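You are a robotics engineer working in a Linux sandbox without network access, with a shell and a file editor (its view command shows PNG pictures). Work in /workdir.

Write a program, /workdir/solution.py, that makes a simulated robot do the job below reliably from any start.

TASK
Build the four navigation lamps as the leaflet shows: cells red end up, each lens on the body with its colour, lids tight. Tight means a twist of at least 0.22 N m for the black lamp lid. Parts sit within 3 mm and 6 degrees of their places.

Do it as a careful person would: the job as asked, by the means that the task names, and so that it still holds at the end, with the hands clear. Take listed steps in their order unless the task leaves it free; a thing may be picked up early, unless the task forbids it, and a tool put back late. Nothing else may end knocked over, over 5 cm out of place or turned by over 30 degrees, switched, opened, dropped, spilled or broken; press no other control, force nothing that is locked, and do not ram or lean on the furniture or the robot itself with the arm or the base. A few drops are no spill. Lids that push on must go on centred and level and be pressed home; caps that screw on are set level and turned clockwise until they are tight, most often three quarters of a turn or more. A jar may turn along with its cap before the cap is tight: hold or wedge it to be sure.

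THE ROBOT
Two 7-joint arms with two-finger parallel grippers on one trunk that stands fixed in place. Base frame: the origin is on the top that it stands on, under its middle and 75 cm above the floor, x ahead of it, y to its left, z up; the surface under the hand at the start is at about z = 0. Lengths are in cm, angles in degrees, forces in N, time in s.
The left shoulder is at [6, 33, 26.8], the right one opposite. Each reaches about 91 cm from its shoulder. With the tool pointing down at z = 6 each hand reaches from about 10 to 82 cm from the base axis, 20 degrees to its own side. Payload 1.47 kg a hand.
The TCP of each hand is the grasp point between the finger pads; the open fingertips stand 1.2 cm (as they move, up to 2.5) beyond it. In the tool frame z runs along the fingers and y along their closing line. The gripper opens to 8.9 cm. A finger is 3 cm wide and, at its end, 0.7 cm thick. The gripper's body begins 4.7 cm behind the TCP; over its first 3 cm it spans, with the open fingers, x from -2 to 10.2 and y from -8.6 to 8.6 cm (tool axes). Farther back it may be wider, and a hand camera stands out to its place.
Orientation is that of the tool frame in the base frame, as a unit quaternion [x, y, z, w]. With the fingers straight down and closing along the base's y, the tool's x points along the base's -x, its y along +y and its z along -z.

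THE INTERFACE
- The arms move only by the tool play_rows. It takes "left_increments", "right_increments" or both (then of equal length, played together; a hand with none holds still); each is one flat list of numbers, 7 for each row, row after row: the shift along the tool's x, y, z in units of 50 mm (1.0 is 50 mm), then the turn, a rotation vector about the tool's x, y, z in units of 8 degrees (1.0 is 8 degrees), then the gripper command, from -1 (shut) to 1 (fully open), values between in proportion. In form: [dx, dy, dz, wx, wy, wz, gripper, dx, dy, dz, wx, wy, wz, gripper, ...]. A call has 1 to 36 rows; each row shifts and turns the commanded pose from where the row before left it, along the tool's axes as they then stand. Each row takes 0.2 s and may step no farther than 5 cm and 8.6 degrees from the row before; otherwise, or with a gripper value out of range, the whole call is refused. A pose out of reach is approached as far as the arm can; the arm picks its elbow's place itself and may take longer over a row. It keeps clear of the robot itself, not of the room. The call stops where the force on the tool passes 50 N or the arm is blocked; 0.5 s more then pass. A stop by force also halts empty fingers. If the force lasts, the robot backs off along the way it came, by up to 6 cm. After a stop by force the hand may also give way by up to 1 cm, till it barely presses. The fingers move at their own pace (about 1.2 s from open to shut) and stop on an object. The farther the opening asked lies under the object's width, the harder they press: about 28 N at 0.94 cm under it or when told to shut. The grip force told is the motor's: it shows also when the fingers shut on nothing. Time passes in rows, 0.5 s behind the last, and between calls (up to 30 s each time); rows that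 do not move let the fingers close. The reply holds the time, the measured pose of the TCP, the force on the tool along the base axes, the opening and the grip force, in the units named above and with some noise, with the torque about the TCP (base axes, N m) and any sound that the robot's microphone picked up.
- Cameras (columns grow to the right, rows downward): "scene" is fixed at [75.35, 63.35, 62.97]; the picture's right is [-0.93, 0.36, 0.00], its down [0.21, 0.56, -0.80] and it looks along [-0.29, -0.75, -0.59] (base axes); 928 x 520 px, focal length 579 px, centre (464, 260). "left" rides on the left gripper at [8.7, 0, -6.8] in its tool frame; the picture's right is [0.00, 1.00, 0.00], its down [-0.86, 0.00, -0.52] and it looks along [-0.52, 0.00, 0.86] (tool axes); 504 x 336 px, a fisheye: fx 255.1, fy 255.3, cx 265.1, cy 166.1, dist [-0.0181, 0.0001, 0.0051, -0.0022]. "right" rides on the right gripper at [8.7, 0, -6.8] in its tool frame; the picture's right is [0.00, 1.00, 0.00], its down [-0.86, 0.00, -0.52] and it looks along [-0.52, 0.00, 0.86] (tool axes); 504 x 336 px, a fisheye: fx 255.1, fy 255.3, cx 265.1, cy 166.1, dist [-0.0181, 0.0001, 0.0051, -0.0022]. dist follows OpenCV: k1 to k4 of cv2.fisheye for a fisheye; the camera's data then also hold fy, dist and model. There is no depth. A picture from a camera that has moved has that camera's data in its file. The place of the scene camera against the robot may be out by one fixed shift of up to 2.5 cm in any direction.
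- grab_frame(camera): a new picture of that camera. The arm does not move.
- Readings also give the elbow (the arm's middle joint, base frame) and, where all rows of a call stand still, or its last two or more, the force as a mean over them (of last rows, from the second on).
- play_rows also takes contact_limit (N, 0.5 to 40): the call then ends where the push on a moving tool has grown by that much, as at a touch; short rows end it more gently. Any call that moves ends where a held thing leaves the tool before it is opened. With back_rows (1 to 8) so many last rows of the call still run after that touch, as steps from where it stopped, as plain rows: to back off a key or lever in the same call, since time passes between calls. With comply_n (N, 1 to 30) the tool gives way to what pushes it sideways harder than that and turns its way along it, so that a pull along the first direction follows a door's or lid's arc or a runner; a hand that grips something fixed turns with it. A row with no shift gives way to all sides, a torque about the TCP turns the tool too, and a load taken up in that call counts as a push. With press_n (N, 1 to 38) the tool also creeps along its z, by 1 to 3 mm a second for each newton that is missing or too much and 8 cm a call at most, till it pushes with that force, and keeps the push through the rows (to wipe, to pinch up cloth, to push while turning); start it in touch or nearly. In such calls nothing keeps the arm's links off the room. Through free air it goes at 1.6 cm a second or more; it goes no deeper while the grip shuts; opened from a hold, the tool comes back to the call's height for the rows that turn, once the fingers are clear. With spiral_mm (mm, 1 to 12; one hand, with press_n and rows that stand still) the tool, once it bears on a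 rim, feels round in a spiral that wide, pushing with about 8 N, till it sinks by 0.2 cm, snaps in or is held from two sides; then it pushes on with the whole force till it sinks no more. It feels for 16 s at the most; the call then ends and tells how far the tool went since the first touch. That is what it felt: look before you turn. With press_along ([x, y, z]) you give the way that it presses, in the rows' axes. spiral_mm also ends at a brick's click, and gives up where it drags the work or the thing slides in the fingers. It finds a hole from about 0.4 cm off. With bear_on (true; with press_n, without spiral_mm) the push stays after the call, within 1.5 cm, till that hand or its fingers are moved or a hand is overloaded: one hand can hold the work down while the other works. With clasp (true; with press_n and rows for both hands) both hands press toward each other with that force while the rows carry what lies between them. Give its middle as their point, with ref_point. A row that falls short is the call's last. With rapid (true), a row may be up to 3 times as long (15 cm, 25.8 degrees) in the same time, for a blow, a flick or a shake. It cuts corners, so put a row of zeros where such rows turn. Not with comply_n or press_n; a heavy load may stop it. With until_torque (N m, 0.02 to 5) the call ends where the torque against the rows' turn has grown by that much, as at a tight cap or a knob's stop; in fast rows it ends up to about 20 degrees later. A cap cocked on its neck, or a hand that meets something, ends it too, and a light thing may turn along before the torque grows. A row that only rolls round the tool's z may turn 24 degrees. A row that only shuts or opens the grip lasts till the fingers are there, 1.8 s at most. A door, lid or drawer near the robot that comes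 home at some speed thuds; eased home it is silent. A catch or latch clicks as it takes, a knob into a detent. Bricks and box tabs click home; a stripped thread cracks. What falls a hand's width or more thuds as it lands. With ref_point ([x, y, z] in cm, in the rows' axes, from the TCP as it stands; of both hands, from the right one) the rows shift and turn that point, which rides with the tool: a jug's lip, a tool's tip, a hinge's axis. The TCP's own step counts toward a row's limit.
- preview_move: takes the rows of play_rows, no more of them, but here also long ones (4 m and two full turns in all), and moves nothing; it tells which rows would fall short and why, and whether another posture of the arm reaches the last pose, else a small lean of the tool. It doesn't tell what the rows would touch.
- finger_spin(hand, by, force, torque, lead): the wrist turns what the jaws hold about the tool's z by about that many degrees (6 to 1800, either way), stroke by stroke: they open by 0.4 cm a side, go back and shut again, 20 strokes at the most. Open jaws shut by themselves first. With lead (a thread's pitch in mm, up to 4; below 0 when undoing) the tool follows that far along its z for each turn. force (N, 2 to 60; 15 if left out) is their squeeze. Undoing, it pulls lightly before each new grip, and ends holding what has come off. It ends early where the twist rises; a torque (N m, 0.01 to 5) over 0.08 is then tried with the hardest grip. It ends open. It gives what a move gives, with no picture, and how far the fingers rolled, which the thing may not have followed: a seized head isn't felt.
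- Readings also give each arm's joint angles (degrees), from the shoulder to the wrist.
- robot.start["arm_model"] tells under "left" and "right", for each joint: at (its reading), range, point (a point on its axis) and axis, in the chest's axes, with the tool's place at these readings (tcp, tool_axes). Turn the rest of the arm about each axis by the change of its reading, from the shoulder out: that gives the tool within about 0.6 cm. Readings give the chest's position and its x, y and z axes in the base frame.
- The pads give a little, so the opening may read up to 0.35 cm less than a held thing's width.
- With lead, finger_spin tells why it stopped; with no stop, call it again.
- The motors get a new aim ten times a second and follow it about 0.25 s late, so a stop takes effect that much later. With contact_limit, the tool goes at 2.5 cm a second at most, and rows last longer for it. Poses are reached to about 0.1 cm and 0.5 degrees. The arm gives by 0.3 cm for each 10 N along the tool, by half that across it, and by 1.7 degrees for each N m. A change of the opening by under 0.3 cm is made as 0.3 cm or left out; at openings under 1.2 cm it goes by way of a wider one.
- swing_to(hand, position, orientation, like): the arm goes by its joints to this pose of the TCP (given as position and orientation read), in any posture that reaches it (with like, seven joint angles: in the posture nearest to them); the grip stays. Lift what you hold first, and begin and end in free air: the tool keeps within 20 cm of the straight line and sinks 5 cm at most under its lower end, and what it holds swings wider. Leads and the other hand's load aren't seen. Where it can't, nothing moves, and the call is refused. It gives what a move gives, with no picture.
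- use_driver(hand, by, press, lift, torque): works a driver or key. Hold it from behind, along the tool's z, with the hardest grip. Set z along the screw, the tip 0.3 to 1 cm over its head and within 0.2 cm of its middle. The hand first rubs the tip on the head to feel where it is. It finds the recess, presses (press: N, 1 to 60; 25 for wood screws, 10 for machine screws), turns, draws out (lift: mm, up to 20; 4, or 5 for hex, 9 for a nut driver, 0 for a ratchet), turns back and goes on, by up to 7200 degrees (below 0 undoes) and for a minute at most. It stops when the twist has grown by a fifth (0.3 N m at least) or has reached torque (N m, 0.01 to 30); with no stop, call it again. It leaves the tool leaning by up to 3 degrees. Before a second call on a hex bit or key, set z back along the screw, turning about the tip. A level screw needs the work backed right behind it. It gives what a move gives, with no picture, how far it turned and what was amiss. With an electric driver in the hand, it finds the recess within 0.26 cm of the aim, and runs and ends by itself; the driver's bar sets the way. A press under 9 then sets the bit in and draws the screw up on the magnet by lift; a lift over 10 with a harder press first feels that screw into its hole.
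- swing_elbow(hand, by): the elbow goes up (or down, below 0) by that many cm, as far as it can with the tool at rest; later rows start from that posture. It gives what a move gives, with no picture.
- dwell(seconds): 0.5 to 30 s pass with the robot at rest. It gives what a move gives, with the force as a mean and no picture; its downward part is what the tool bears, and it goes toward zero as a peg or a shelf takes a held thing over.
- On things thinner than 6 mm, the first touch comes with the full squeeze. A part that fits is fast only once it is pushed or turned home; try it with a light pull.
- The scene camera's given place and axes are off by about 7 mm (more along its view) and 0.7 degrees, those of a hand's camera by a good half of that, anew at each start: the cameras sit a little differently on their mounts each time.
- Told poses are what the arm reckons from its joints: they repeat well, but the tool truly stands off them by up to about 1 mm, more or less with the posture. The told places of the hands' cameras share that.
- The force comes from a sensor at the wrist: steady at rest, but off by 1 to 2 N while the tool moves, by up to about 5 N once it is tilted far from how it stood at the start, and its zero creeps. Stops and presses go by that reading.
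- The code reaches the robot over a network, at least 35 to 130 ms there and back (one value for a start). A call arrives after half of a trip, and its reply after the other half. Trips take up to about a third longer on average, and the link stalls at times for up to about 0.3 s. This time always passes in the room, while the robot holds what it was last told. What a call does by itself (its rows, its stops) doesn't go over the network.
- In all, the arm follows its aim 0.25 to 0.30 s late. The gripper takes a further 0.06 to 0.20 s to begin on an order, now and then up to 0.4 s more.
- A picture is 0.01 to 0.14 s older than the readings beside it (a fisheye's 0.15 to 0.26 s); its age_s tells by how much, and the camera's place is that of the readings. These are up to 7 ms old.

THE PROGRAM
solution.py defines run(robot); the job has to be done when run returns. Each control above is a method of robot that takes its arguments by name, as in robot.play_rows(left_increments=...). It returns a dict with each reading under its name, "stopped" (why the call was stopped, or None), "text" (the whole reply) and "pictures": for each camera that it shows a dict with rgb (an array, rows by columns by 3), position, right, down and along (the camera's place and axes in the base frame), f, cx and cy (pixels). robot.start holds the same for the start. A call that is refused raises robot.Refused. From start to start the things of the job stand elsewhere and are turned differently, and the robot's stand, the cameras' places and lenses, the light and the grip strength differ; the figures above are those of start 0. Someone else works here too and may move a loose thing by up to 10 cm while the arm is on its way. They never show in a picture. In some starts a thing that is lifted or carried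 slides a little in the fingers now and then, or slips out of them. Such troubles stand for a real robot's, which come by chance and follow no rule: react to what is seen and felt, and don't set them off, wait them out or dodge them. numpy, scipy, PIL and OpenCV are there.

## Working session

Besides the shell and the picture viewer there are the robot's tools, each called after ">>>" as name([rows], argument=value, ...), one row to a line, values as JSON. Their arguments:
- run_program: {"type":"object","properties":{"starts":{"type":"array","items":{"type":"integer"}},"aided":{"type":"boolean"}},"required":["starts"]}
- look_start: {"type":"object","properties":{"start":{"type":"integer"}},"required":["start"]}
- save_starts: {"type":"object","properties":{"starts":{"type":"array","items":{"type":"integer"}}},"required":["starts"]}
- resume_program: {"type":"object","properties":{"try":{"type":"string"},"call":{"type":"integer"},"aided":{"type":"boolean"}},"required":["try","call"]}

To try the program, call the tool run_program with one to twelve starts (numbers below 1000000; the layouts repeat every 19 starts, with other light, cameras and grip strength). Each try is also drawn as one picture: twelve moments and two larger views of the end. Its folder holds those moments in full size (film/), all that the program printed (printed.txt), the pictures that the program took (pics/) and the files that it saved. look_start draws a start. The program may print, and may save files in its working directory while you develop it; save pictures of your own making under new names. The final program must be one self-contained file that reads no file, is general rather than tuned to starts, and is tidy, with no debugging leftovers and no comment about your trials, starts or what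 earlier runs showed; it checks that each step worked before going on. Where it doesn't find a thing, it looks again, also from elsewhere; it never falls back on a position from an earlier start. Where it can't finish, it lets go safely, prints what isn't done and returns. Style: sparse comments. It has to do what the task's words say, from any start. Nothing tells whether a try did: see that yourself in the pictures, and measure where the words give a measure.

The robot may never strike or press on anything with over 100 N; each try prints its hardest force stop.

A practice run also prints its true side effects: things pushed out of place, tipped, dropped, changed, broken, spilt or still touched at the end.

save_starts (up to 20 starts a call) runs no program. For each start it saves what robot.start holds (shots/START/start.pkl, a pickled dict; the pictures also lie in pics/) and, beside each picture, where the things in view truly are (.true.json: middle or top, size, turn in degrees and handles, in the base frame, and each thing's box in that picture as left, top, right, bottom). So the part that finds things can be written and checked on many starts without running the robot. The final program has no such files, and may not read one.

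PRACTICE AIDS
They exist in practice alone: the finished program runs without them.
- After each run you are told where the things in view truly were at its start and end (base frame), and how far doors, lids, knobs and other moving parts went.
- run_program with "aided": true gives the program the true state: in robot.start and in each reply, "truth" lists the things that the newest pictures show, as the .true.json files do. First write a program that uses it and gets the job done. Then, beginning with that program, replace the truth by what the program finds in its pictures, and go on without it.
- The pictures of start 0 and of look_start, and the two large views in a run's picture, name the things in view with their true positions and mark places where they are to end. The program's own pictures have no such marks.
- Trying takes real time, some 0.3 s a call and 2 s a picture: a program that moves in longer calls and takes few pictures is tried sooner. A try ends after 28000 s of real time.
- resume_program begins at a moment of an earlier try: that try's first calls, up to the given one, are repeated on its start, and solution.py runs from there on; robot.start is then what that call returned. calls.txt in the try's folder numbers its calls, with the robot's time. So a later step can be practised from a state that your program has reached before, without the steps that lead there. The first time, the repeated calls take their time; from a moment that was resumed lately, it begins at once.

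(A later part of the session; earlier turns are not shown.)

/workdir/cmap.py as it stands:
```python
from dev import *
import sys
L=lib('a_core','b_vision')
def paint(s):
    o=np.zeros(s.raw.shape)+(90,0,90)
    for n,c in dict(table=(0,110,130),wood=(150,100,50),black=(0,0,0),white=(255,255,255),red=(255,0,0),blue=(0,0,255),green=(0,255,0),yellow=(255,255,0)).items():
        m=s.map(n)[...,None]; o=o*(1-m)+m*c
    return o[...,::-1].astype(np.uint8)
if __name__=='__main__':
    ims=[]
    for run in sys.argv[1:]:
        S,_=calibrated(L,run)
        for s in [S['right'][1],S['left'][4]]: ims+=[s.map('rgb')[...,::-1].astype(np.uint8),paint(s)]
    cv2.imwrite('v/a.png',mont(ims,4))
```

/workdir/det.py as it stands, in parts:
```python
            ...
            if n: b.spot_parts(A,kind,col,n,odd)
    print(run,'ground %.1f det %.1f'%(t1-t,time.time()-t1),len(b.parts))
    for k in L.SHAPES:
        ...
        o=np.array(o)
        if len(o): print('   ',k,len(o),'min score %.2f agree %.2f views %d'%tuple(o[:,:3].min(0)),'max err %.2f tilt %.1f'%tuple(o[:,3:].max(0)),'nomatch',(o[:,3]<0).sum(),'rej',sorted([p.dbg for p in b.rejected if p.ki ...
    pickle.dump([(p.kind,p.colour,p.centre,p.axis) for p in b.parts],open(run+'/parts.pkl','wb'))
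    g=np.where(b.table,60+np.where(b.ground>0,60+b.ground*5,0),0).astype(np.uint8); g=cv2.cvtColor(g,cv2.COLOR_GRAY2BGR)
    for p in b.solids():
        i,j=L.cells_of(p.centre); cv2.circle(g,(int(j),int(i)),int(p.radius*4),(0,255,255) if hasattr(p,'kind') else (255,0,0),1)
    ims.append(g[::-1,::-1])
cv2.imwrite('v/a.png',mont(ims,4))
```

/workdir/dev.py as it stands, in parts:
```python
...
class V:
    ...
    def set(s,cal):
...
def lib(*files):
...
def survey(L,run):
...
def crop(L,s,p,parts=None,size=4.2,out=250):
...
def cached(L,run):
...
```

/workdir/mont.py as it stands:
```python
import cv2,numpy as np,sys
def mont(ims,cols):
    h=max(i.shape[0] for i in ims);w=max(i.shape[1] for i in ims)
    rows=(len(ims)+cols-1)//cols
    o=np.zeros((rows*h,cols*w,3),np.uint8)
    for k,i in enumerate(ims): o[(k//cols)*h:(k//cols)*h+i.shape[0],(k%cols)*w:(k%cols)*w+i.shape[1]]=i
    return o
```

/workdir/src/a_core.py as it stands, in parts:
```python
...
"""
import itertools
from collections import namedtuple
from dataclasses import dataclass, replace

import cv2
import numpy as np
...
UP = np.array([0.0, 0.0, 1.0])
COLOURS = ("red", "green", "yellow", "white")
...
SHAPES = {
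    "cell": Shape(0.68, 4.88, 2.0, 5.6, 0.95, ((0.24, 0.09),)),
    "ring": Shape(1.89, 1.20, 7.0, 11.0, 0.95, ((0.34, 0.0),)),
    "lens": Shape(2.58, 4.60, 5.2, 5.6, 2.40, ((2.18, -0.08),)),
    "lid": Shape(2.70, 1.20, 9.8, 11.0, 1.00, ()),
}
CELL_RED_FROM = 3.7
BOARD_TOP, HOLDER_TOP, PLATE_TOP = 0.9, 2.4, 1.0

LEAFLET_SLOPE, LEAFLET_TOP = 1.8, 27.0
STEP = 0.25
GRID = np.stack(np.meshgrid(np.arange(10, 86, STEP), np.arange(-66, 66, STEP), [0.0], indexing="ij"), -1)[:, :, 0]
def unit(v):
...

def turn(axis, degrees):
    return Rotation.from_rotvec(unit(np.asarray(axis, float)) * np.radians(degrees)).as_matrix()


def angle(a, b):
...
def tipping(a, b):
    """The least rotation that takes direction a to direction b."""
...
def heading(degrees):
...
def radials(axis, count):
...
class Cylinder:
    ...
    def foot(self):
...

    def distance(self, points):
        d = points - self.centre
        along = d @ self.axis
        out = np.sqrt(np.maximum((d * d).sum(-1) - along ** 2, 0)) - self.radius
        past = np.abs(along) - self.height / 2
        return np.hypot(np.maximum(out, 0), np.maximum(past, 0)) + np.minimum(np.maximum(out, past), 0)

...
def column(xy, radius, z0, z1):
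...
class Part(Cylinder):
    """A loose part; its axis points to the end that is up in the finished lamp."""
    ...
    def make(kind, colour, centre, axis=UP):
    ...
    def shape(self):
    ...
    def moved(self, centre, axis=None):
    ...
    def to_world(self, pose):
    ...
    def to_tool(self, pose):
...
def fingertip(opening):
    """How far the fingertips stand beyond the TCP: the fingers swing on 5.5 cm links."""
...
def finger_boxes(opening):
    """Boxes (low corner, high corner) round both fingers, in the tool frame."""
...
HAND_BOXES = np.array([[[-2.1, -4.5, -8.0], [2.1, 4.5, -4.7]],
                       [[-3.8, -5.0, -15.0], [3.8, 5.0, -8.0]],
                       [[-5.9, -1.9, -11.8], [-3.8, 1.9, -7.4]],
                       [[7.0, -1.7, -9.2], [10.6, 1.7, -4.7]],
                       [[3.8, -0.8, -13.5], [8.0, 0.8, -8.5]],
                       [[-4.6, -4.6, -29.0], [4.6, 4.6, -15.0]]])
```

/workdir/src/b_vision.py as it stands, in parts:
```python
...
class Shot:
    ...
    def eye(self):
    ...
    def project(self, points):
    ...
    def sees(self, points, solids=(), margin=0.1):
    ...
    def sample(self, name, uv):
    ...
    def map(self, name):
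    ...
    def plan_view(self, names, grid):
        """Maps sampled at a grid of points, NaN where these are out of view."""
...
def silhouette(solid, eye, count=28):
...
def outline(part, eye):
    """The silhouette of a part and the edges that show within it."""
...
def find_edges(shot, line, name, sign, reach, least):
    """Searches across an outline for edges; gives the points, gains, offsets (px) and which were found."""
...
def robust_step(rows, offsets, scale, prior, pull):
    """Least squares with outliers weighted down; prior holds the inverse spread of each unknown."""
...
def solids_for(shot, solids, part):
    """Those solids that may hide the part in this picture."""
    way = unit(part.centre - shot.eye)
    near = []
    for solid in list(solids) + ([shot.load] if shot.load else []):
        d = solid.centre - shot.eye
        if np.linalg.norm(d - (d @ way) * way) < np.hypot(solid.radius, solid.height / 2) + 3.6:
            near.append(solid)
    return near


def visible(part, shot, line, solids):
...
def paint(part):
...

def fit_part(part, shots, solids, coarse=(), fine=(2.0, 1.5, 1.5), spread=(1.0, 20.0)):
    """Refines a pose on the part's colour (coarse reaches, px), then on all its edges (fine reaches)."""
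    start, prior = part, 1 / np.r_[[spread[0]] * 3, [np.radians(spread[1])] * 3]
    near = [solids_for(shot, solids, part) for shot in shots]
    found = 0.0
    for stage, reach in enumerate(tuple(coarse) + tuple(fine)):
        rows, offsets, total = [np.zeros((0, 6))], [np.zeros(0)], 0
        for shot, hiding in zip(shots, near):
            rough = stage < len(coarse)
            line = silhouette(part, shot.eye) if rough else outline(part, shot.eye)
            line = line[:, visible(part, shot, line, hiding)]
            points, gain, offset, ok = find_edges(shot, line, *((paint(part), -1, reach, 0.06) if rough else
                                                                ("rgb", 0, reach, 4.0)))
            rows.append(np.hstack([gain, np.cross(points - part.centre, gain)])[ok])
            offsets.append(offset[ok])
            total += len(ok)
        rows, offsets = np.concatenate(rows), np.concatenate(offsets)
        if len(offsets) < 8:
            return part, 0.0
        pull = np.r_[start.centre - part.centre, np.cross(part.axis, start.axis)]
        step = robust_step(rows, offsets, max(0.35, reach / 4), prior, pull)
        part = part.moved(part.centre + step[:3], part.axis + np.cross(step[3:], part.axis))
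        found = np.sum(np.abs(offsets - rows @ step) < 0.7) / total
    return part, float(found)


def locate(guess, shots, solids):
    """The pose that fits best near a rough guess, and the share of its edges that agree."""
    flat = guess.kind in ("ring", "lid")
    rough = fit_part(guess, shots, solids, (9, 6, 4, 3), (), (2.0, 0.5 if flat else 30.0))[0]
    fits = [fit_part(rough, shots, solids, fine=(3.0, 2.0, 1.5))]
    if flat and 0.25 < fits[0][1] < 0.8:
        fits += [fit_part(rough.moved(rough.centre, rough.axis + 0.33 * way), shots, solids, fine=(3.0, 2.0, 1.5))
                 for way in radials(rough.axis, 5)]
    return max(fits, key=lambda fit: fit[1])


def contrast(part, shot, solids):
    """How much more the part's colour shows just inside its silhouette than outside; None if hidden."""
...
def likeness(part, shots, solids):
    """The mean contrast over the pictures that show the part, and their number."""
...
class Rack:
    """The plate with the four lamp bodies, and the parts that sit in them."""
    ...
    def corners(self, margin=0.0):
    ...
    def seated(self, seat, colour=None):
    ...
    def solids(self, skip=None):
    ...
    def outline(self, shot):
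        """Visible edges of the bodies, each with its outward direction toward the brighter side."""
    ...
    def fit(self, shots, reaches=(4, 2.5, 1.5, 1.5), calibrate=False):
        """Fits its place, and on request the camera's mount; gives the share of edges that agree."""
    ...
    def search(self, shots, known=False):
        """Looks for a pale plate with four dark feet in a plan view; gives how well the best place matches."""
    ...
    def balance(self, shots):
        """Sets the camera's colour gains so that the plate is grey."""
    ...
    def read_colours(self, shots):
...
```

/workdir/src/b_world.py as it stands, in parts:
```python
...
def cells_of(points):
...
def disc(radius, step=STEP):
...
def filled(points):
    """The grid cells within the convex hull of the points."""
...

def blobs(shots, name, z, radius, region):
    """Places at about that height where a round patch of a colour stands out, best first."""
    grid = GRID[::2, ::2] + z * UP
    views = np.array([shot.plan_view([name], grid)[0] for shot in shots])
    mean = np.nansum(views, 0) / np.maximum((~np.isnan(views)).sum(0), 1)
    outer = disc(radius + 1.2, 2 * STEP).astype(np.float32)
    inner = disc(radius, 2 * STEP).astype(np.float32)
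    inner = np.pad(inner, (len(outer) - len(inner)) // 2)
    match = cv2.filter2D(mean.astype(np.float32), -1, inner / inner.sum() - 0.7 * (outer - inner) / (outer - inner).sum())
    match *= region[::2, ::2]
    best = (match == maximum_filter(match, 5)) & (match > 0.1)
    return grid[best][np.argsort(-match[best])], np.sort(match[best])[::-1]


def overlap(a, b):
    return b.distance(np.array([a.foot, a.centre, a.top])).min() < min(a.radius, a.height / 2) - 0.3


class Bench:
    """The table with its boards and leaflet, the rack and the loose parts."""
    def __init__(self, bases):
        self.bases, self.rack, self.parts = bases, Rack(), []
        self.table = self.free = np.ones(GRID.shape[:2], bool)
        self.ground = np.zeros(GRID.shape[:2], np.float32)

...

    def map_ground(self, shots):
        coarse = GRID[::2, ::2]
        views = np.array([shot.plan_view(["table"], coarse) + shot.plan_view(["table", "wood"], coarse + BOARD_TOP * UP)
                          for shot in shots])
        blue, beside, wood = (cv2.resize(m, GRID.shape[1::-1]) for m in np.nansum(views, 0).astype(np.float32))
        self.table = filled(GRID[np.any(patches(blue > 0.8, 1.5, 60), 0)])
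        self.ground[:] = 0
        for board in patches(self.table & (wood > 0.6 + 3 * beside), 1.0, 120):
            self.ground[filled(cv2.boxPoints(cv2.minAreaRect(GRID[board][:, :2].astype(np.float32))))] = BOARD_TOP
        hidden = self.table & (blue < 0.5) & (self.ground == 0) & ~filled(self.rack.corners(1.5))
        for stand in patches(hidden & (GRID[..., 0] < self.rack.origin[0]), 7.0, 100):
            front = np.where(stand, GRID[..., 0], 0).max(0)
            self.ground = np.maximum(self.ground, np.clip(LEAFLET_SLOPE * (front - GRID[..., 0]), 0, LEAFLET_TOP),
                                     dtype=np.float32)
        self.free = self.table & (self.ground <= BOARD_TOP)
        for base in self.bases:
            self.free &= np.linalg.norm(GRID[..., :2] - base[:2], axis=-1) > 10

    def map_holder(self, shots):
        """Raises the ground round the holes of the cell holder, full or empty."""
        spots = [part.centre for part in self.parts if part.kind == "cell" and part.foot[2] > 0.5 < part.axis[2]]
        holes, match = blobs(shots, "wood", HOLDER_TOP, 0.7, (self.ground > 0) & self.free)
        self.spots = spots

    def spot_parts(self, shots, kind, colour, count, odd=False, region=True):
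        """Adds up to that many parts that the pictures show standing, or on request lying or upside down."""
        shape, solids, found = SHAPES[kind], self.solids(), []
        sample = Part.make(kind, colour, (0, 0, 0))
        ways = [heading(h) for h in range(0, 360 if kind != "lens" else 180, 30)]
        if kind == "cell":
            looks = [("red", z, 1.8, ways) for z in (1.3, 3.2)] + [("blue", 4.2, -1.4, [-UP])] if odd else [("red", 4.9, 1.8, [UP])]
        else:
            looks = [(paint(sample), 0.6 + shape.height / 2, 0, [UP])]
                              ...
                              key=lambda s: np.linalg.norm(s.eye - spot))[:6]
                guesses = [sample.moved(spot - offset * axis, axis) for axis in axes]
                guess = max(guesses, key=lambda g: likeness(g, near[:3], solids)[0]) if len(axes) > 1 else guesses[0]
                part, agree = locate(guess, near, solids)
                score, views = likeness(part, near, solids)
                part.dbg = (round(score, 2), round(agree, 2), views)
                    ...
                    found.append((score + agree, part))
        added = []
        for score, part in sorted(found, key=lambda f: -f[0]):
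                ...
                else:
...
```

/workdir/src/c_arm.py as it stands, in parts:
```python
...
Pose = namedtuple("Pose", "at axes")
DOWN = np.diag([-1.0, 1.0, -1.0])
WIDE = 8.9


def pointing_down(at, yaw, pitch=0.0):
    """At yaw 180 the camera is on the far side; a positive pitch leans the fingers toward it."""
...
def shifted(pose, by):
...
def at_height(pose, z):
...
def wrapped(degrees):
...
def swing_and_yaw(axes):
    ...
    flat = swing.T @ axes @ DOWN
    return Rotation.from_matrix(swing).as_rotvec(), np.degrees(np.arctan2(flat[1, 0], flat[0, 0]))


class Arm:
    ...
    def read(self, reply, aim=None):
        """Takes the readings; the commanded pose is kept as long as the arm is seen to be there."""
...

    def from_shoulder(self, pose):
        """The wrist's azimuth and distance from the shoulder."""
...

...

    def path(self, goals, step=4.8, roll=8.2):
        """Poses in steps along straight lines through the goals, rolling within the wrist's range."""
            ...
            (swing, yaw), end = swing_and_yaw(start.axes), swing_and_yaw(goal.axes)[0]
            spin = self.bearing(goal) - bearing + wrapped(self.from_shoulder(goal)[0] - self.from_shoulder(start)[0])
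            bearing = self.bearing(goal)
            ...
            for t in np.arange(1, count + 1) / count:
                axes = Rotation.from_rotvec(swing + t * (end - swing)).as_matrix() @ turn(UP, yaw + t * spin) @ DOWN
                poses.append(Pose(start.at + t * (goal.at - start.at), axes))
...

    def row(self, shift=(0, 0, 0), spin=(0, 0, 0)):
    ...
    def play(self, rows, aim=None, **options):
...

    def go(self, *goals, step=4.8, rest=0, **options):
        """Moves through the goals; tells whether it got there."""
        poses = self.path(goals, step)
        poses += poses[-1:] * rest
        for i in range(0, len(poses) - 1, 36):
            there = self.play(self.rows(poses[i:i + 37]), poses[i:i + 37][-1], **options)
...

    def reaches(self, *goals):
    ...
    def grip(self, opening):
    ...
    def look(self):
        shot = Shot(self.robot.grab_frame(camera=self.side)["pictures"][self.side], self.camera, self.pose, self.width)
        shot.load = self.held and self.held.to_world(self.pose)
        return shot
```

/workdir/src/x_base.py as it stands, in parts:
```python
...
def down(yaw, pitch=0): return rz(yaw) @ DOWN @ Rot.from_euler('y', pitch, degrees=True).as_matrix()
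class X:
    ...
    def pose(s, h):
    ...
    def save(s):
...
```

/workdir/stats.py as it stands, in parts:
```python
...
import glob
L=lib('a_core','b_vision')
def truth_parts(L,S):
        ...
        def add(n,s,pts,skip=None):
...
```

```bash
cd /workdir && cat > dbg.py <<'E'
from dev import *
from stats import truth_parts
from cmap import paint
L=lib('a_core','b_vision','b_world')
ims=[]
for run in ['runs/012_start102','runs/012_start16','runs/012_start2','runs/013_start100','runs/013_start118']:
    S,racks=cached(L,run); T=truth_parts(L,S); A=S['left']+S['right']
    b=L.Bench(np.array([[6,33.],[6,-33]])); b.rack=racks['right']; b.map_ground(A)
    w=[p for p in T if p.name=='white lens'][0]
    sp,m=L.blobs(A,'white',2.9,2.6,b.free); d=np.linalg.norm(sp-w.centre,axis=1); i=d.argmin()
    near=sorted((s for s in A if s.sees(w.centre[None])[0]),key=lambda s:np.linalg.norm(s.eye-w.centre))[:6]
    p,a=L.locate(w.moved(sp[i]),near,b.solids()); p2,a2=L.locate(w,near,b.solids())
    print(i,len(sp),d[i].round(2),m[i].round(2),(p.centre-w.centre).round(2),round(a,2),L.likeness(p,near,b.solids()),'|',(p2.centre-w.centre).round(2),round(a2,2),L.likeness(p2,near,b.solids()))
    for s in near[:3]:
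        ims.append(crop(L,s,w,[p],size=5,out=200)); raw=s.raw; s.raw=np.repeat(s.map('white')[...,None]*255,3,2); ims.append(crop(L,s,w,[],size=5,out=200)); s.raw=raw
cv2.imwrite('v/a.png',mont(ims,6))
E
python dbg.py
```

```text
11 53 0.37 0.44 [-0.09  0.03  0.06] 0.84 (0.9834083219369253, 6) | [-0.09  0.03  0.06] 0.84 (0.9833807448546091, 6)
12 53 2.03 0.46 [ 0.01 -0.03  0.1 ] 0.74 (0.9163984556992849, 6) | [ 0.01 -0.03  0.1 ] 0.74 (0.9162926375865936, 6)
13 59 1.33 0.42 [-0.01 -0.1   0.01] 0.76 (0.9126090308030447, 6) | [-0.01 -0.1   0.01] 0.76 (0.9126064777374268, 6)
2 56 1.53 0.48 [-0.05  0.    0.01] 0.89 (0.9579032560189565, 6) | [-0.05  0.    0.01] 0.89 (0.9579252103964487, 6)
16 57 1.75 0.43 [ 0.57 -1.3   0.9 ] 0.29 (0.41033894506593543, 6) | [0.16 0.01 0.16] 0.76 (0.9321275055408478, 6)
```

View /workdir/v/a.png

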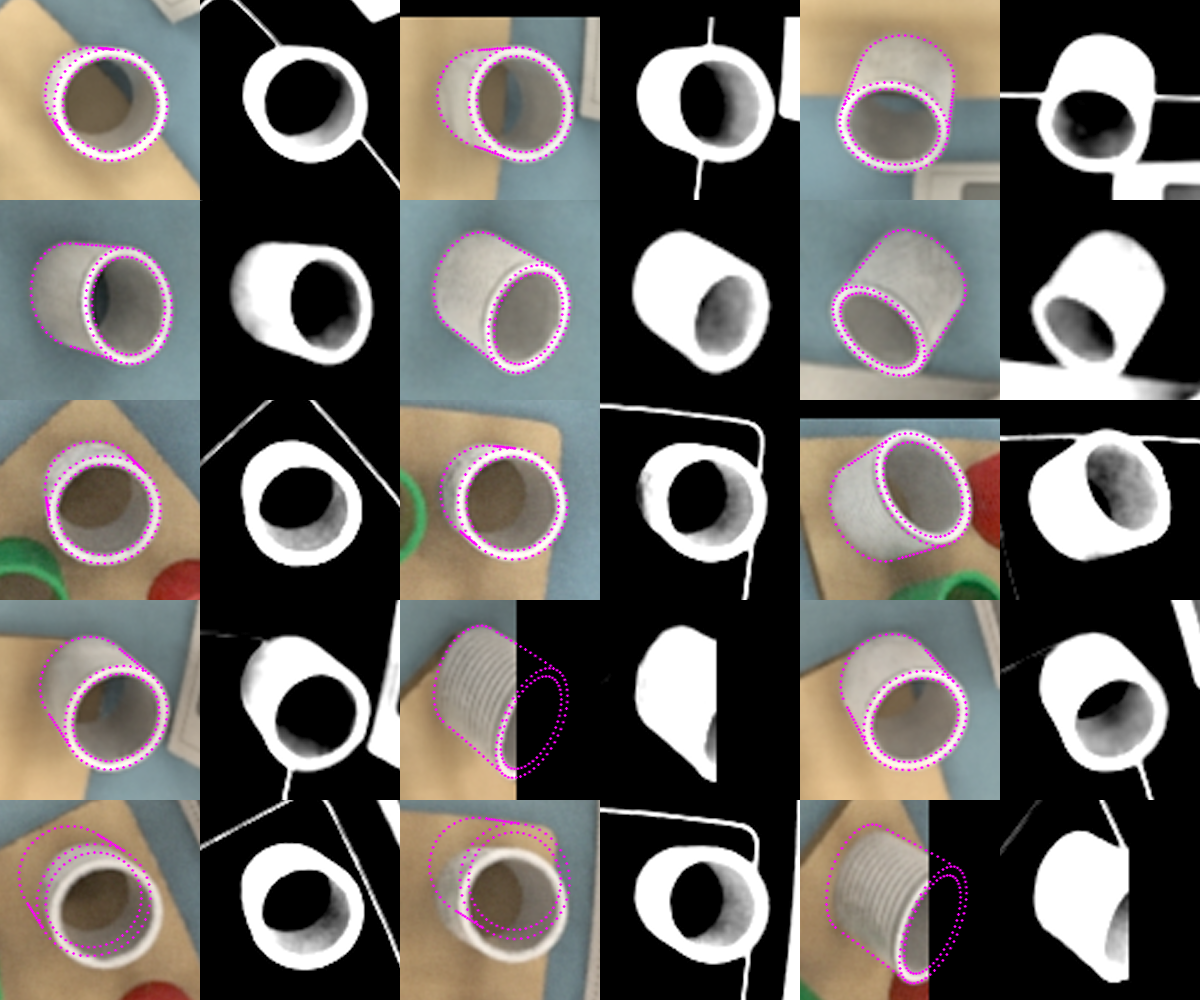

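```bash
cd /workdir && python - <<'E'
s=open('src/b_world.py').read()
a=s.index("def blobs"); b=s.index("def overlap")
s=s[:a]+'''def blobs(shots, name, z, radius, region, hollow=0.0, sign=1):
    """Places at about that height where a disc or ring of a colour stands out, best first."""
    grid = GRID[::2, ::2] + z * UP
    views = np.array([shot.plan_view([name], grid)[0] for shot in shots])
    mean = np.nansum(views, 0) / np.maximum((~np.isnan(views)).sum(0), 1)
    span = np.arange(-9, 10) * 2 * STEP
    r = np.hypot(span[:, None], span)
    inside = (r >= hollow) & (r <= radius + 0.05)
    outside = (r > radius + 0.3) & (r < radius + 1.5) | (r < hollow - 0.9)
    kernel = sign * (inside / inside.sum() - 0.9 * outside / outside.sum())
    match = cv2.filter2D(mean.astype(np.float32), -1, kernel) * region[::2, ::2]
    best = (match == maximum_filter(match, 5)) & (match > 0.08)
    return grid[best][np.argsort(-match[best])], np.sort(match[best])[::-1]


'''+s[b:]
a=s.index("    def spot_parts"); b=s.index("        added = []")
s=s[:a]+'''    def guesses(self, shots, sample, odd, region):
        """For each promising place, the poses that a part may have there."""
        name, radius, half = paint(sample), sample.radius, sample.height / 2
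        lying = [heading(h) for h in range(0, 180 if sample.kind == "lens" else 360, 30)]
        if sample.kind == "cell":
            looks = [("red", 4.9, 0, 1.8, [UP])]
            if odd:
                looks = [("red", 1.3, 0, 1.8, lying), ("red", 3.2, 0, 1.8, lying), ("blue", 4.2, 0, -1.4, [-UP])]
        elif sample.kind == "lens":
            looks = [(name, 3.4, 0, 0, lying)] if odd else [(name, 5.1, 1.9, half, [UP])]
        else:
            looks = [(name, 1.4, 0, 0.3, [UP])]
            if odd:
                looks = [(name, 1.4, 0, 0.3, [-UP]), (name, 3.3, 0, 0.3, [UP, -UP]), (name, radius + 0.6, 0, 0, lying)]
        for name, z, hollow, offset, axes in looks:
            spots = blobs(shots, name, z, radius, self.free & region, hollow)[0]
            clear = np.min([solid.distance(spots) for solid in self.solids()], 0) > 0.1
            yield [[sample.moved(spot - offset * axis, axis) for axis in axes] for spot in spots[clear]]

    def spot_parts(self, shots, kind, colour, count, odd=False, region=True):
        """Adds up to that many parts that the pictures show standing, or on request lying or upside down."""
        solids, found = self.solids(), []
        for places in self.guesses(shots, Part.make(kind, colour, (0, 0, 0)), odd, region):
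            for poses in places[:count + 6]:
                spot = poses[0].centre
                near = sorted((s for s in shots if s.sees(spot[None], solids_for(s, solids, poses[0]))[0]),
                              key=lambda s: np.linalg.norm(s.eye - spot))[:6]
                guess = max(poses, key=lambda g: likeness(g, near[:3], solids)[0])
                part, agree = locate(guess, near, solids)
                score, views = likeness(part, near, solids)
                part.dbg = (round(score, 2), round(agree, 2), views)
                if views >= 2 and -0.5 < part.centre[2] - part.drop < HOLDER_TOP + 0.6:
                    found.append((score + agree, part))
'''+s[b:]
a=s.index("    def map_holder"); b=s.index("    def guesses")
s=s[:a]+'''    def map_holder(self, shots):
        """Raises the ground round the holes of the cell holder, full or empty."""
        cells = [part.centre for part in self.parts if part.kind == "cell" and part.foot[2] > 0.5 < part.axis[2]]
        spots, match = blobs(shots, "value", HOLDER_TOP, 0.7, self.free & (self.ground > 0), sign=-1)
        holes = [spot for spot, dark in zip(spots, match) if dark > 25 and all(s.distance(spot) > 1 for s in self.solids())]
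        spots = np.array(cells + holes).reshape(-1, 3) * (1, 1, 0)
        steps = np.linalg.norm(spots[:, None] - spots, axis=2)
        spots = spots[(np.abs(steps - HOLDER_PITCH) < 0.45).sum(1) >= 2]
        if len(spots):
            centre, size, tilt = cv2.minAreaRect(spots[:, :2].astype(np.float32))
            self.ground[filled(cv2.boxPoints((centre, np.add(size, 2 * HOLDER_RIM), tilt)))] = HOLDER_TOP
        self.dbg = (len(cells), len(holes), len(spots), np.round(match[:12]))

'''+s[b:]
open('src/b_world.py','w').write(s)
s=open('src/a_core.py').read()
s=s.replace("LEAFLET_SLOPE,","HOLDER_PITCH, HOLDER_RIM = 5.0, 2.7\nLEAFLET_SLOPE,")
open('src/a_core.py','w').write(s)
s=open('det.py').read()
s=s.replace("    print(run,","    b.map_holder(A); print(b.dbg)\n    print(run,").replace("b.ground*5","np.minimum(b.ground*25,130)").replace("        if len(o): print(","        if len(o) and k=='lens' or len(sys.argv)>1: print(")
s=s.replace("    ims.append(g[::-1,::-1])","""    s=S['right'][1]; ph=cv2.remap(s.raw[...,::-1].astype(np.uint8),s.project(L.GRID+2.4*L.UP).astype(np.float32),None,1)
    ph[cv2.Canny((b.ground==np.float32(2.4)).astype(np.uint8)*255,50,50)>0]=(0,255,0); g[:,:250]=ph[:,:250]
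    ims.append(g[::-1,::-1])""")
open('det.py','w').write(s)
E
python det.py
```

```text
(8, 1, 8, array([72., 58., 57., 53., 49., 48., 45., 44., 39., 38., 30., 28.],
      dtype=float32))
runs/012_start102 ground 1.2 det 3.9 20
    lens 4 min score 0.89 agree 0.70 views 6 max err 0.12 tilt 0.8 nomatch 1 rej [(0.41, 0.18, 6)]
(8, 0, 8, array([51., 46., 46., 46., 46., 45., 41., 39., 35., 35., 26., 26.],
      dtype=float32))
runs/012_start103 ground 1.1 det 3.8 20
    lens 4 min score 0.80 agree 0.65 views 6 max err 0.09 tilt 0.7 nomatch 1 rej [(0.52, 0.25, 6)]
(8, 2, 8, array([71., 58., 55., 51., 51., 44., 38., 37., 37., 36., 36., 31.],
      dtype=float32))
runs/012_start16 ground 1.0 det 3.9 20
    lens 4 min score 0.90 agree 0.75 views 6 max err 0.05 tilt 1.2 nomatch 1 rej [(0.53, 0.3, 6)]
(8, 0, 8, array([55., 54., 52., 50., 47., 44., 43., 39., 35., 30., 29., 28.],
      dtype=float32))
runs/012_start2 ground 1.1 det 3.9 20
    lens 4 min score 0.81 agree 0.76 views 6 max err 0.10 tilt 1.4 nomatch 1 rej [(0.47, 0.31, 2)]
(6, 2, 8, array([52., 52., 48., 44., 44., 41., 40., 38., 37., 36., 26., 26.],
      dtype=float32))
runs/013_start100 ground 1.1 det 4.8 19
    lens 3 min score 0.76 agree 0.87 views 6 max err 0.05 tilt 0.5 nomatch 1 rej [(0.62, 0.58, 3)]
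(6, 3, 8, array([83., 73., 70., 63., 57., 55., 54., 53., 38., 34., 33., 29.],
      dtype=float32))
runs/013_start105 ground 1.1 det 6.5 20
    lens 4 min score 0.77 agree 0.62 views 6 max err 0.18 tilt 1.4 nomatch 1 rej [(0.36, 0.48, 3)]
(7, 1, 8, array([66., 48., 47., 47., 47., 46., 46., 44., 33., 32., 32., 26.],
      dtype=float32))
runs/013_start106 ground 1.1 det 4.4 20
    lens 4 min score 0.82 agree 0.61 views 6 max err 0.18 tilt 0.3 nomatch 1 rej [(0.51, 0.31, 5)]
(7, 1, 8, array([73., 57., 57., 54., 51., 50., 49., 47., 32., 31., 28., 27.],
      dtype=float32))
runs/013_start108 ground 1.1 det 6.1 20
    lens 4 min score 0.82 agree 0.72 views 6 max err 0.08 tilt 1.0 nomatch 1 rej [(0.44, 0.32, 3)]
(8, 2, 8, array([81., 76., 56., 55., 53., 53., 46., 45., 37., 30., 26., 25.],
      dtype=float32))
runs/013_start115 ground 1.1 det 4.0 20
    lens 4 min score 0.90 agree 0.86 views 6 max err 0.01 tilt 0.8 nomatch 1 rej [(0.6, 0.38, 2)]
(5, 3, 8, array([61., 57., 53., 48., 48., 44., 43., 40., 32., 24., 24., 22.],
      dtype=float32))
runs/013_start118 ground 1.0 det 3.8 20
    lens 4 min score 0.83 agree 0.76 views 6 max err 0.17 tilt 0.5 nomatch 1 rej [(0.49, 0.27, 2)]
```

View /workdir/v/a.png

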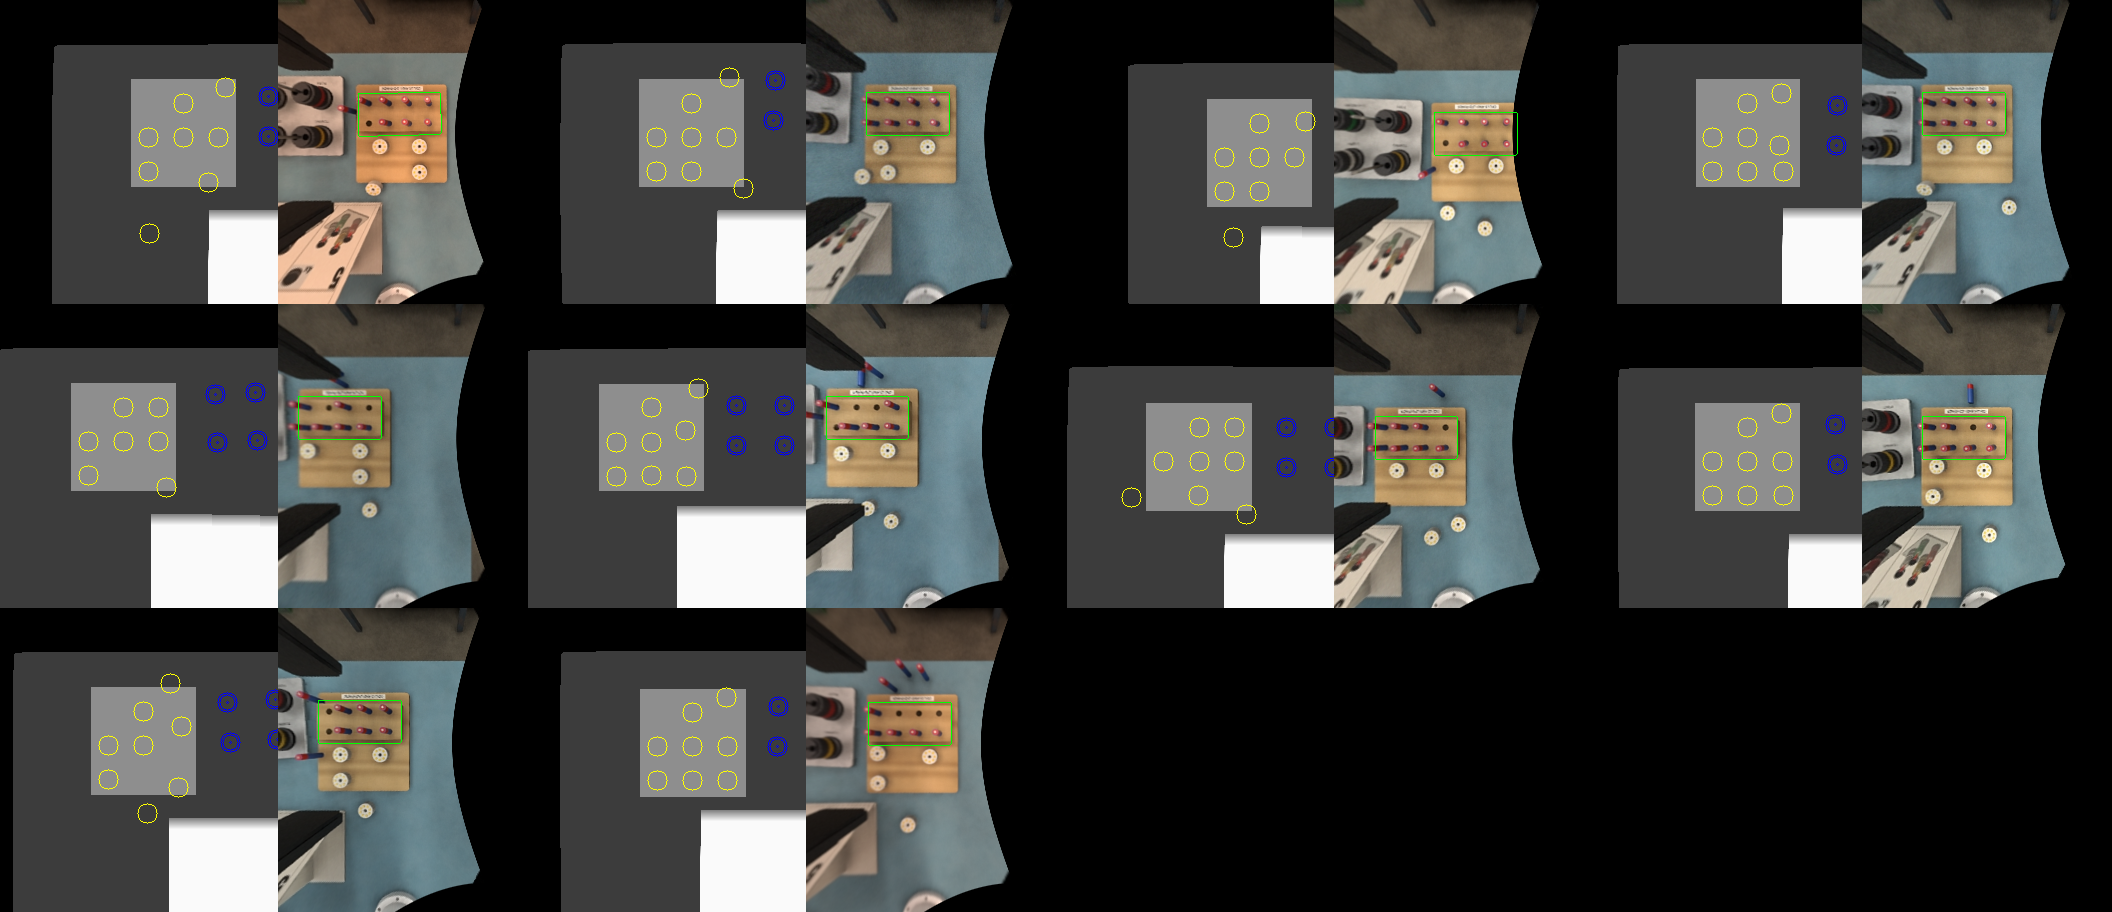

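```bash
cd /workdir && cat > cover.py <<'E'
from dev import *
L=lib('a_core','b_vision','b_world','c_arm')
ims=[]
for run in ['runs/013_start100','runs/012_start16']:
  S=survey(L,run)
  for V in ([(40,38,25,180,12),(52,36,24,-90,0),(62,28,22,180,10),(52,22,24,90,0),(48,14,24,60,0),(50,8,24,180,0)],
          [(38,42,26,180,0),(34,32,26,110,10),(54,42,25,-100,10),(64,32,23,180,10),(58,20,25,90,10),(44,18,25,55,0),(50,6,24,170,0)]):
    n=np.zeros(L.GRID.shape[:2])
    for side,sg in (('left',1),('right',-1)):
        s=S[side][0]; off=(s.told-s.pose[0])@s.pose[1]; rel=s.pose[1].T@s.told_axes
        for x,y,z,yaw,p in V:
            P=L.pointing_down((x,y*sg,z),yaw*sg,p); s.pose=P; s.told=P.at+P.axes@off; s.told_axes=P.axes@rel
            G=(L.GRID+2*L.UP).reshape(-1,3); n+=(s.sees(G)&(np.linalg.norm(G-s.eye,axis=1)<48)).reshape(n.shape)
    c=np.array([(0,0,0),(0,0,255),(0,200,255),(0,200,0),(0,120,0)],np.uint8)[np.minimum(n,4).astype(int)]
    c[::40]//=2; c[:,24::40]//=2
    ims.append(c[::-1,::-1])
cv2.imwrite('v/a.png',mont(ims,2))
E
python cover.py
```

```text
(no output)
```

View /workdir/v/a.png

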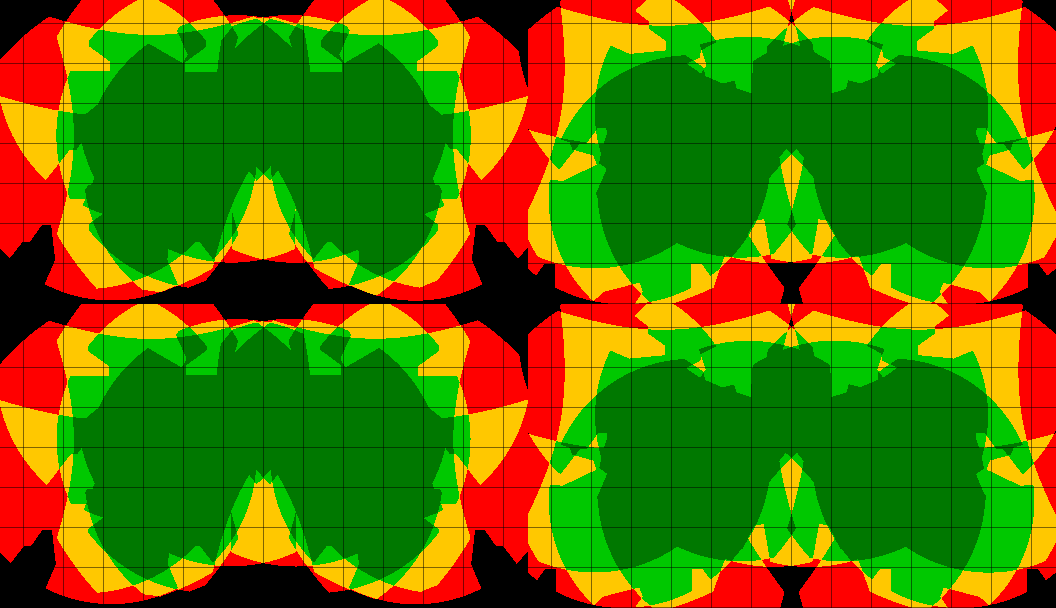

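```bash
cd /workdir && cat > dbg.py <<'E'
from dev import *
from stats import truth_parts
L=lib('a_core','b_vision','b_world')
run='runs/013_start100'
S,racks=cached(L,run); T=truth_parts(L,S); A=S['left']+S['right']
b=L.Bench(np.array([[6,33.],[6,-33]])); b.rack=racks['right']; b.map_ground(A)
w=[p for p in T if p.name=='red lens'][0]
for z,h in ((5.1,1.9),(4.6,1.9),(2.8,0)):
    sp,m=L.blobs(A,'red',z,2.58,b.free,h); print(z,sp[:3],m[:3])
near=sorted((s for s in A if s.sees(w.centre[None])[0]),key=lambda s:np.linalg.norm(s.eye-w.centre))[:6]
for g in [w.moved(sp[0]),w]:
    p,a=L.locate(g,near,b.solids()); print((p.centre-w.centre).round(2),a,L.likeness(p,near,b.solids()),[L.contrast(p,s,[]) for s in near])
cv2.imwrite('v/a.png',mont([crop(L,s,w,[p],size=7,out=200) for s in near],6))
E
python dbg.py
```

```text
5.1 [[ 21.5  35.    5.1]
 [ 24.5  36.5   5.1]
 [ 57.5 -21.5   5.1]] [0.28599194 0.19177812 0.18995856]
4.6 [[ 21.   35.5   4.6]
 [ 24.   36.5   4.6]
 [ 57.5 -21.5   4.6]] [0.3976242  0.19186932 0.18489529]
2.8 [[ 22.5  35.5   2.8]
 [ 19.   35.    2.8]
 [ 48.5 -51.5   2.8]] [0.2819656  0.2810519  0.21381304]
[-0.13  0.   -0.1 ] 0.49473684210526314 (0.5675428795317808, 6) [0.9895749688148499, 0.9420436024665833, 0.24476099014282227, 0.8106333613395691, 0.31399187445640564, 0.10425247997045517]
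[-0.13 -0.   -0.1 ] 0.49473684210526314 (0.5672873668372631, 6) [0.989065945148468, 0.9407466053962708, 0.24484066665172577, 0.8108758926391602, 0.3139426112174988, 0.10425247997045517]
```

View /workdir/v/a.png

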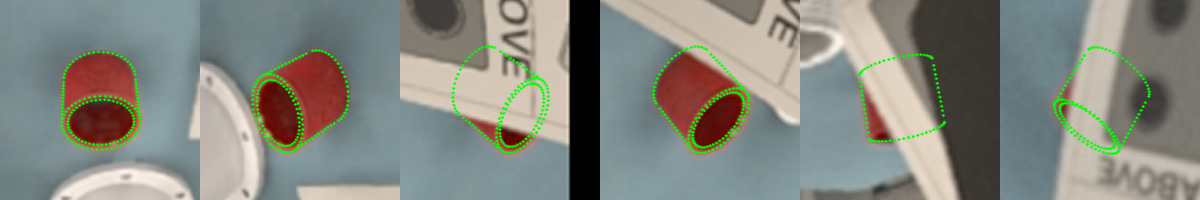

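```bash
cd /workdir && python - <<'E'
s=open('src/a_core.py').read()
s=s.replace("import itertools\n","import heapq\nimport itertools\n")
s=s.replace("    return Rotation.from_rotvec(unit(np.asarray(axis, float)) * np.radians(degrees)).as_matrix()","    return cv2.Rodrigues(unit(np.asarray(axis, float)) * np.radians(degrees))[0]")
s=s.replace("HOLDER_PITCH, HOLDER_RIM = 5.0, 2.7","HOLDER_PITCH, HOLDER_RIM = 5.0, 2.6")
s=s.replace('''    def distance(self, points):''','''    def rims(self, count=20):
        out = self.radius * radials(self.axis, count)
        return np.concatenate([self.foot + out, self.top + out])

    def distance(self, points):''')
open('src/a_core.py','w').write(s)

s=open('src/b_vision.py').read()
a=s.index("def fit_part"); b=s.index("def locate")
s=s[:a]+'''def fit_part(part, shots, solids, coarse=(), fine=(2.0, 1.5, 1.5), shift=1.0, tilt=20.0, frame=np.eye(3)):
    """Refines a pose on the part's colour (coarse reaches, px), then on all its edges (fine reaches).

    shift and tilt tell how far off the given pose may be, along and about the axes of the frame.
    Gives the part and the share of its edges that agree.
    """
    start, prior = part, 1 / np.r_[np.ones(3) * shift, np.ones(3) * np.radians(tilt)]
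    near = [solids_for(shot, solids, part) for shot in shots]
    found = 0.0
    for stage, reach in enumerate(tuple(coarse) + tuple(fine)):
        rows, offsets, total = [np.zeros((0, 6))], [np.zeros(0)], 0
        for shot, hiding in zip(shots, near):
            rough = stage < len(coarse)
            line = silhouette(part, shot.eye) if rough else outline(part, shot.eye)
            line = line[:, visible(part, shot, line, hiding)]
            points, gain, offset, ok = find_edges(shot, line, *((paint(part), -1, reach, 0.06) if rough else
                                                                ("rgb", 0, reach, 4.0)))
            rows.append(np.hstack([gain @ frame, np.cross(points - part.centre, gain) @ frame])[ok])
            offsets.append(offset[ok])
            total += len(ok)
        rows, offsets = np.concatenate(rows), np.concatenate(offsets)
        if len(offsets) < 8:
            return part, 0.0
        pull = np.r_[(start.centre - part.centre) @ frame, np.cross(part.axis, start.axis) @ frame]
        step = robust_step(rows, offsets, max(0.35, reach / 4), prior, pull)
        part = part.moved(part.centre + frame @ step[:3], part.axis + np.cross(frame @ step[3:], part.axis))
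        found = np.sum(np.abs(offsets - rows @ step) < 0.7) / total
    return part, float(found)


'''+s[b:]
s=s.replace("(9, 6, 4, 3), (), (2.0, 0.5 if flat else 30.0))[0]","(9, 6, 4, 3), (), 2.0, 0.5 if flat else 30.0)[0]")
s=s.replace("The pose that fits best near a rough guess, and the share of its edges that agree.","The pose that fits best near a rough guess, and the share of its edges that agree.")
s=s.replace("    for solid in list(solids) + ([shot.load] if shot.load else []):\n","    for solid in list(solids) + ([shot.load] if shot.load else []):\n")
open('src/b_vision.py','w').write(s)

s=open('src/b_world.py').read()
s=s.replace("        self.dbg = (len(cells), len(holes), len(spots), np.round(match[:12]))\n","")
s=s.replace("                part.dbg = (round(score, 2), round(agree, 2), views)\n","")
s=s.replace("sorted((s for s in shots if s.sees(spot[None], solids_for(s, solids, poses[0]))[0]),\n                              key=lambda s: np.linalg.norm(s.eye - spot))[:6]","self.showing(shots, poses[0])[:6]").replace("                spot = poses[0].centre\n","")
a=s.index("        added = []")
s=s[:a]+'''        added = []
        for score, part in sorted(found, key=lambda f: -f[0]):
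            if score > 1.15 and len(added) < count and not any(overlap(part, other) for other in solids + added):
                added.append(part)
        self.parts += added
        return added

    def wanted(self):
        """Kind, colour and number of the parts that are neither in a lamp nor known to lie about."""
        known = [(p.kind, p.colour) for p in self.parts] + [(seat[0], c) for seat, c in self.rack.filled.items()]
        return [(kind, colour, count - known.count((kind, colour))) for kind, colour, count in STOCK
                if count > known.count((kind, colour))]

    def spot_wanted(self, shots, region=True):
        for odd in (False, True):
            for kind, colour, count in self.wanted():
                self.spot_parts(shots, kind, colour, count, odd, region)

    def forget_gone(self, shots):
        """Drops the parts that the pictures show not to be where they were; gives them."""
        gone = []
        for part in self.parts:
            near = [s for s in self.showing(shots, part) if np.linalg.norm(s.eye - part.centre) < 34]
            score, views = likeness(part, near, self.solids(part))
            if views and score < 0.3:
                gone.append(part)
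        self.parts = [part for part in self.parts if part not in gone]
        return gone


class Relief:
    """The heights of all that stands on the bench, each widened by several margins."""
    MARGINS = (0.25, 0.6, 1.2)

    def __init__(self, bench, solids):
        tops = np.zeros_like(bench.ground)
        shapes = [bench.rack.corners() + PLATE_TOP * UP] + [solid.rims() for solid in solids]
        for points in sorted(shapes, key=lambda p: p[:, 2].max()):
            tops[filled(points)] = points[:, 2].max()
        self.height = np.maximum(bench.ground, tops)
        self.layers = np.stack([cv2.dilate(self.height, disc(margin)) for margin in self.MARGINS], -1)

    def depth(self, pose, points):
        """For each margin, how deep the lowest of these points of the tool lies in the relief."""
        points = pose.at + points @ pose.axes.T
        return (self.layers[cells_of(points)] - points[:, 2:]).max(0)

    def crowding(self, pose, opening):
        return float(np.clip(self.depth(pose, hand_points(round(opening, 1))), 0, (0.8, 1.0, 1.0)) @ (40, 3, 1))
'''
s=s.replace('''    def map_ground(''','''    def showing(self, shots, part):
        """The pictures with a free view of the part's middle, nearest first."""
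        solids, free = self.solids(part), []
        for shot in shots:
            sight = part.centre + np.outer(np.linspace(0.1, 1, 40), shot.eye - part.centre)
            if (shot.sees(part.centre[None], solids_for(shot, solids, part))[0]
                    and np.all(self.ground[cells_of(sight)] < np.maximum(sight[:, 2], 3))):
                free.append(shot)
        return sorted(free, key=lambda shot: np.linalg.norm(shot.eye - part.centre))

    def map_ground(''')
open('src/b_world.py','w').write(s)

s=open('src/a_core.py').read()
s=s.replace("CELL_RED_FROM =",'''STOCK = [("lens", colour, 1) for colour in COLOURS] + [("lid", "black", 4), ("ring", "white", 4), ("cell", "blue", 8)]
CELL_RED_FROM =''').replace("from dataclasses import dataclass, replace\n","from dataclasses import dataclass, replace\nfrom functools import lru_cache\n")
s+='''

@lru_cache(maxsize=None)
def hand_points(opening):
    """Points all over the outside of the hand, in the tool frame."""
    points = []
    for boxes, gap in ((finger_boxes(opening), 0.6), (HAND_BOXES + [[-0.4], [0.4]], 1.4)):
        for low, high in boxes:
            lattice = np.meshgrid(*[np.linspace(a, b, int((b - a) / gap) + 2) for a, b in zip(low, high)])
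            lattice = np.stack(lattice, -1).reshape(-1, 3)
            points.append(lattice[((lattice == low) | (lattice == high)).any(1)])
    return np.concatenate(points)
'''
open('src/a_core.py','w').write(s)

s=open('src/c_arm.py').read()
s=s.replace("    return Rotation.from_matrix(swing).as_rotvec(), np.degrees","    return cv2.Rodrigues(swing)[0].ravel(), np.degrees")
a=s.index("    def from_shoulder"); b=s.index("    def path")
s=s[:a]+'''    def azimuth(self, pose):
        d = pose.at - WRIST_BACK * pose.axes[:, 2] - self.shoulder
        return np.degrees(np.arctan2(d[1], d[0]))

    def bearing(self, pose):
        """How far the wrist is rolled from the middle of its range, anticlockwise from above."""
        return wrapped(swing_and_yaw(pose.axes)[1] - self.azimuth(pose) - 180)

    def facing(self, at, bearing=0.0, pitch=0.0):
        return pointing_down(at, self.azimuth(Pose(np.array(at, float), DOWN)) + 180 + bearing, pitch)

    def stretch(self, pose):
        """A cost that grows as the wrist gets too near to the shoulder or too far from it."""
        along = pose.axes[:, 2]
        d = pose.at - WRIST_BACK * along - self.shoulder
        reach = np.linalg.norm(d - WRIST_SIDE * unit(d - (d @ along) * along))
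        return max(reach - 60, 0) + max(20 - reach, 0) + HOPELESS * (not 13.5 < reach < 64.0)

    def strain(self, pose):
        roll = abs(self.bearing(pose))
        return self.stretch(pose) + roll / 200 + max(roll - 115, 0) / 10 + HOPELESS * (roll > 160)

    def raise_elbow(self):
        out = np.subtract(self.reply[self.side + "_elbow"], self.shoulder)
        if abs(out @ heading(self.azimuth(self.pose) + 90)) > 0.4 * out[2] + 1:
            try:
                self.read(self.robot.swing_elbow(hand=self.side, by=20), self.aim)
            except self.robot.Refused:
                pass

'''+s[b:]
s=s.replace("wrapped(self.from_shoulder(goal)[0] - self.from_shoulder(start)[0])","wrapped(self.azimuth(goal) - self.azimuth(start))")
s=s.replace("WIDE = 8.9\n","WIDE = 8.9\nWRIST_BACK, WRIST_SIDE = 24.7, 7.6\nHOPELESS = 100.0\n")
s=s.replace("axes = Rotation.from_rotvec(swing + t * (end - swing)).as_matrix() @","axes = cv2.Rodrigues(swing + t * (end - swing))[0] @")
s=s.replace('''    def go(self, *goals, step=4.8, rest=0, **options):
        """Moves through the goals; tells whether it got there."""
        poses = self.path(goals, step)
        poses += poses[-1:] * rest
''','''    def go(self, *goals, step=4.8, rest=0, **options):
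        """Moves through the goals; tells whether it got there."""
        poses = self.path(goals, step)
        poses += poses[-1:] * rest
''')
s=s.replace("        shot.load = self.held and self.held.to_world(self.pose)\n","        shot.load = self.held and self.held.to_world(self.pose)\n")
open('src/c_arm.py','w').write(s)
E
cat > src/d_plan.py <<'E'


# ---------------------------------------------------------------- planning

Grasp = namedtuple("Grasp", "arm part pose opening")
CRUISE = 12.6
DETOUR = 12.0
MOST_LEAN = {"cell": 7.0, "ring": 26.0, "lens": 26.0, "lid": 3.5}


def cheapest_first(options, extra):
    """Yields (cost, option) in order; extra gives the share of the cost that is slow to reckon."""
    heap = [(cost, i, False, option) for i, (cost, option) in enumerate(options) if cost < HOPELESS]
    heapq.heapify(heap)
    while heap:
        cost, i, whole, option = heapq.heappop(heap)
        if not whole:
            heapq.heappush(heap, (cost + extra(option), i, True, option))
        elif cost < HOPELESS:
            yield cost, option


def frame_of(part):
    """The direction from which a part is taken, the point to pinch, and the room below that point."""
    shape = part.shape
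    if abs(part.axis[2]) > 0.75:
        top = part.axis * np.sign(part.axis[2])
        return top, part.centre + top * (shape.height - shape.bite) / 2, shape.height - shape.bite / 2 - 0.24
    top = unit(UP - part.axis[2] * part.axis)
    return top, part.centre + part.axis * max(shape.height / 2 - 1.2, 0), shape.radius - 0.2


def grasp_pose(part, yaw, pitch):
    top, pinch, room = frame_of(part)
    if abs(part.axis[2]) <= 0.75:
        along = np.degrees(np.arctan2(part.axis[1], part.axis[0]))
        yaw = along + 180 * round((yaw - along) / 180)
    axes = tipping(UP, top) @ pointing_down(pinch, yaw, pitch).axes
    cos, sin, _ = heading(abs(pitch))
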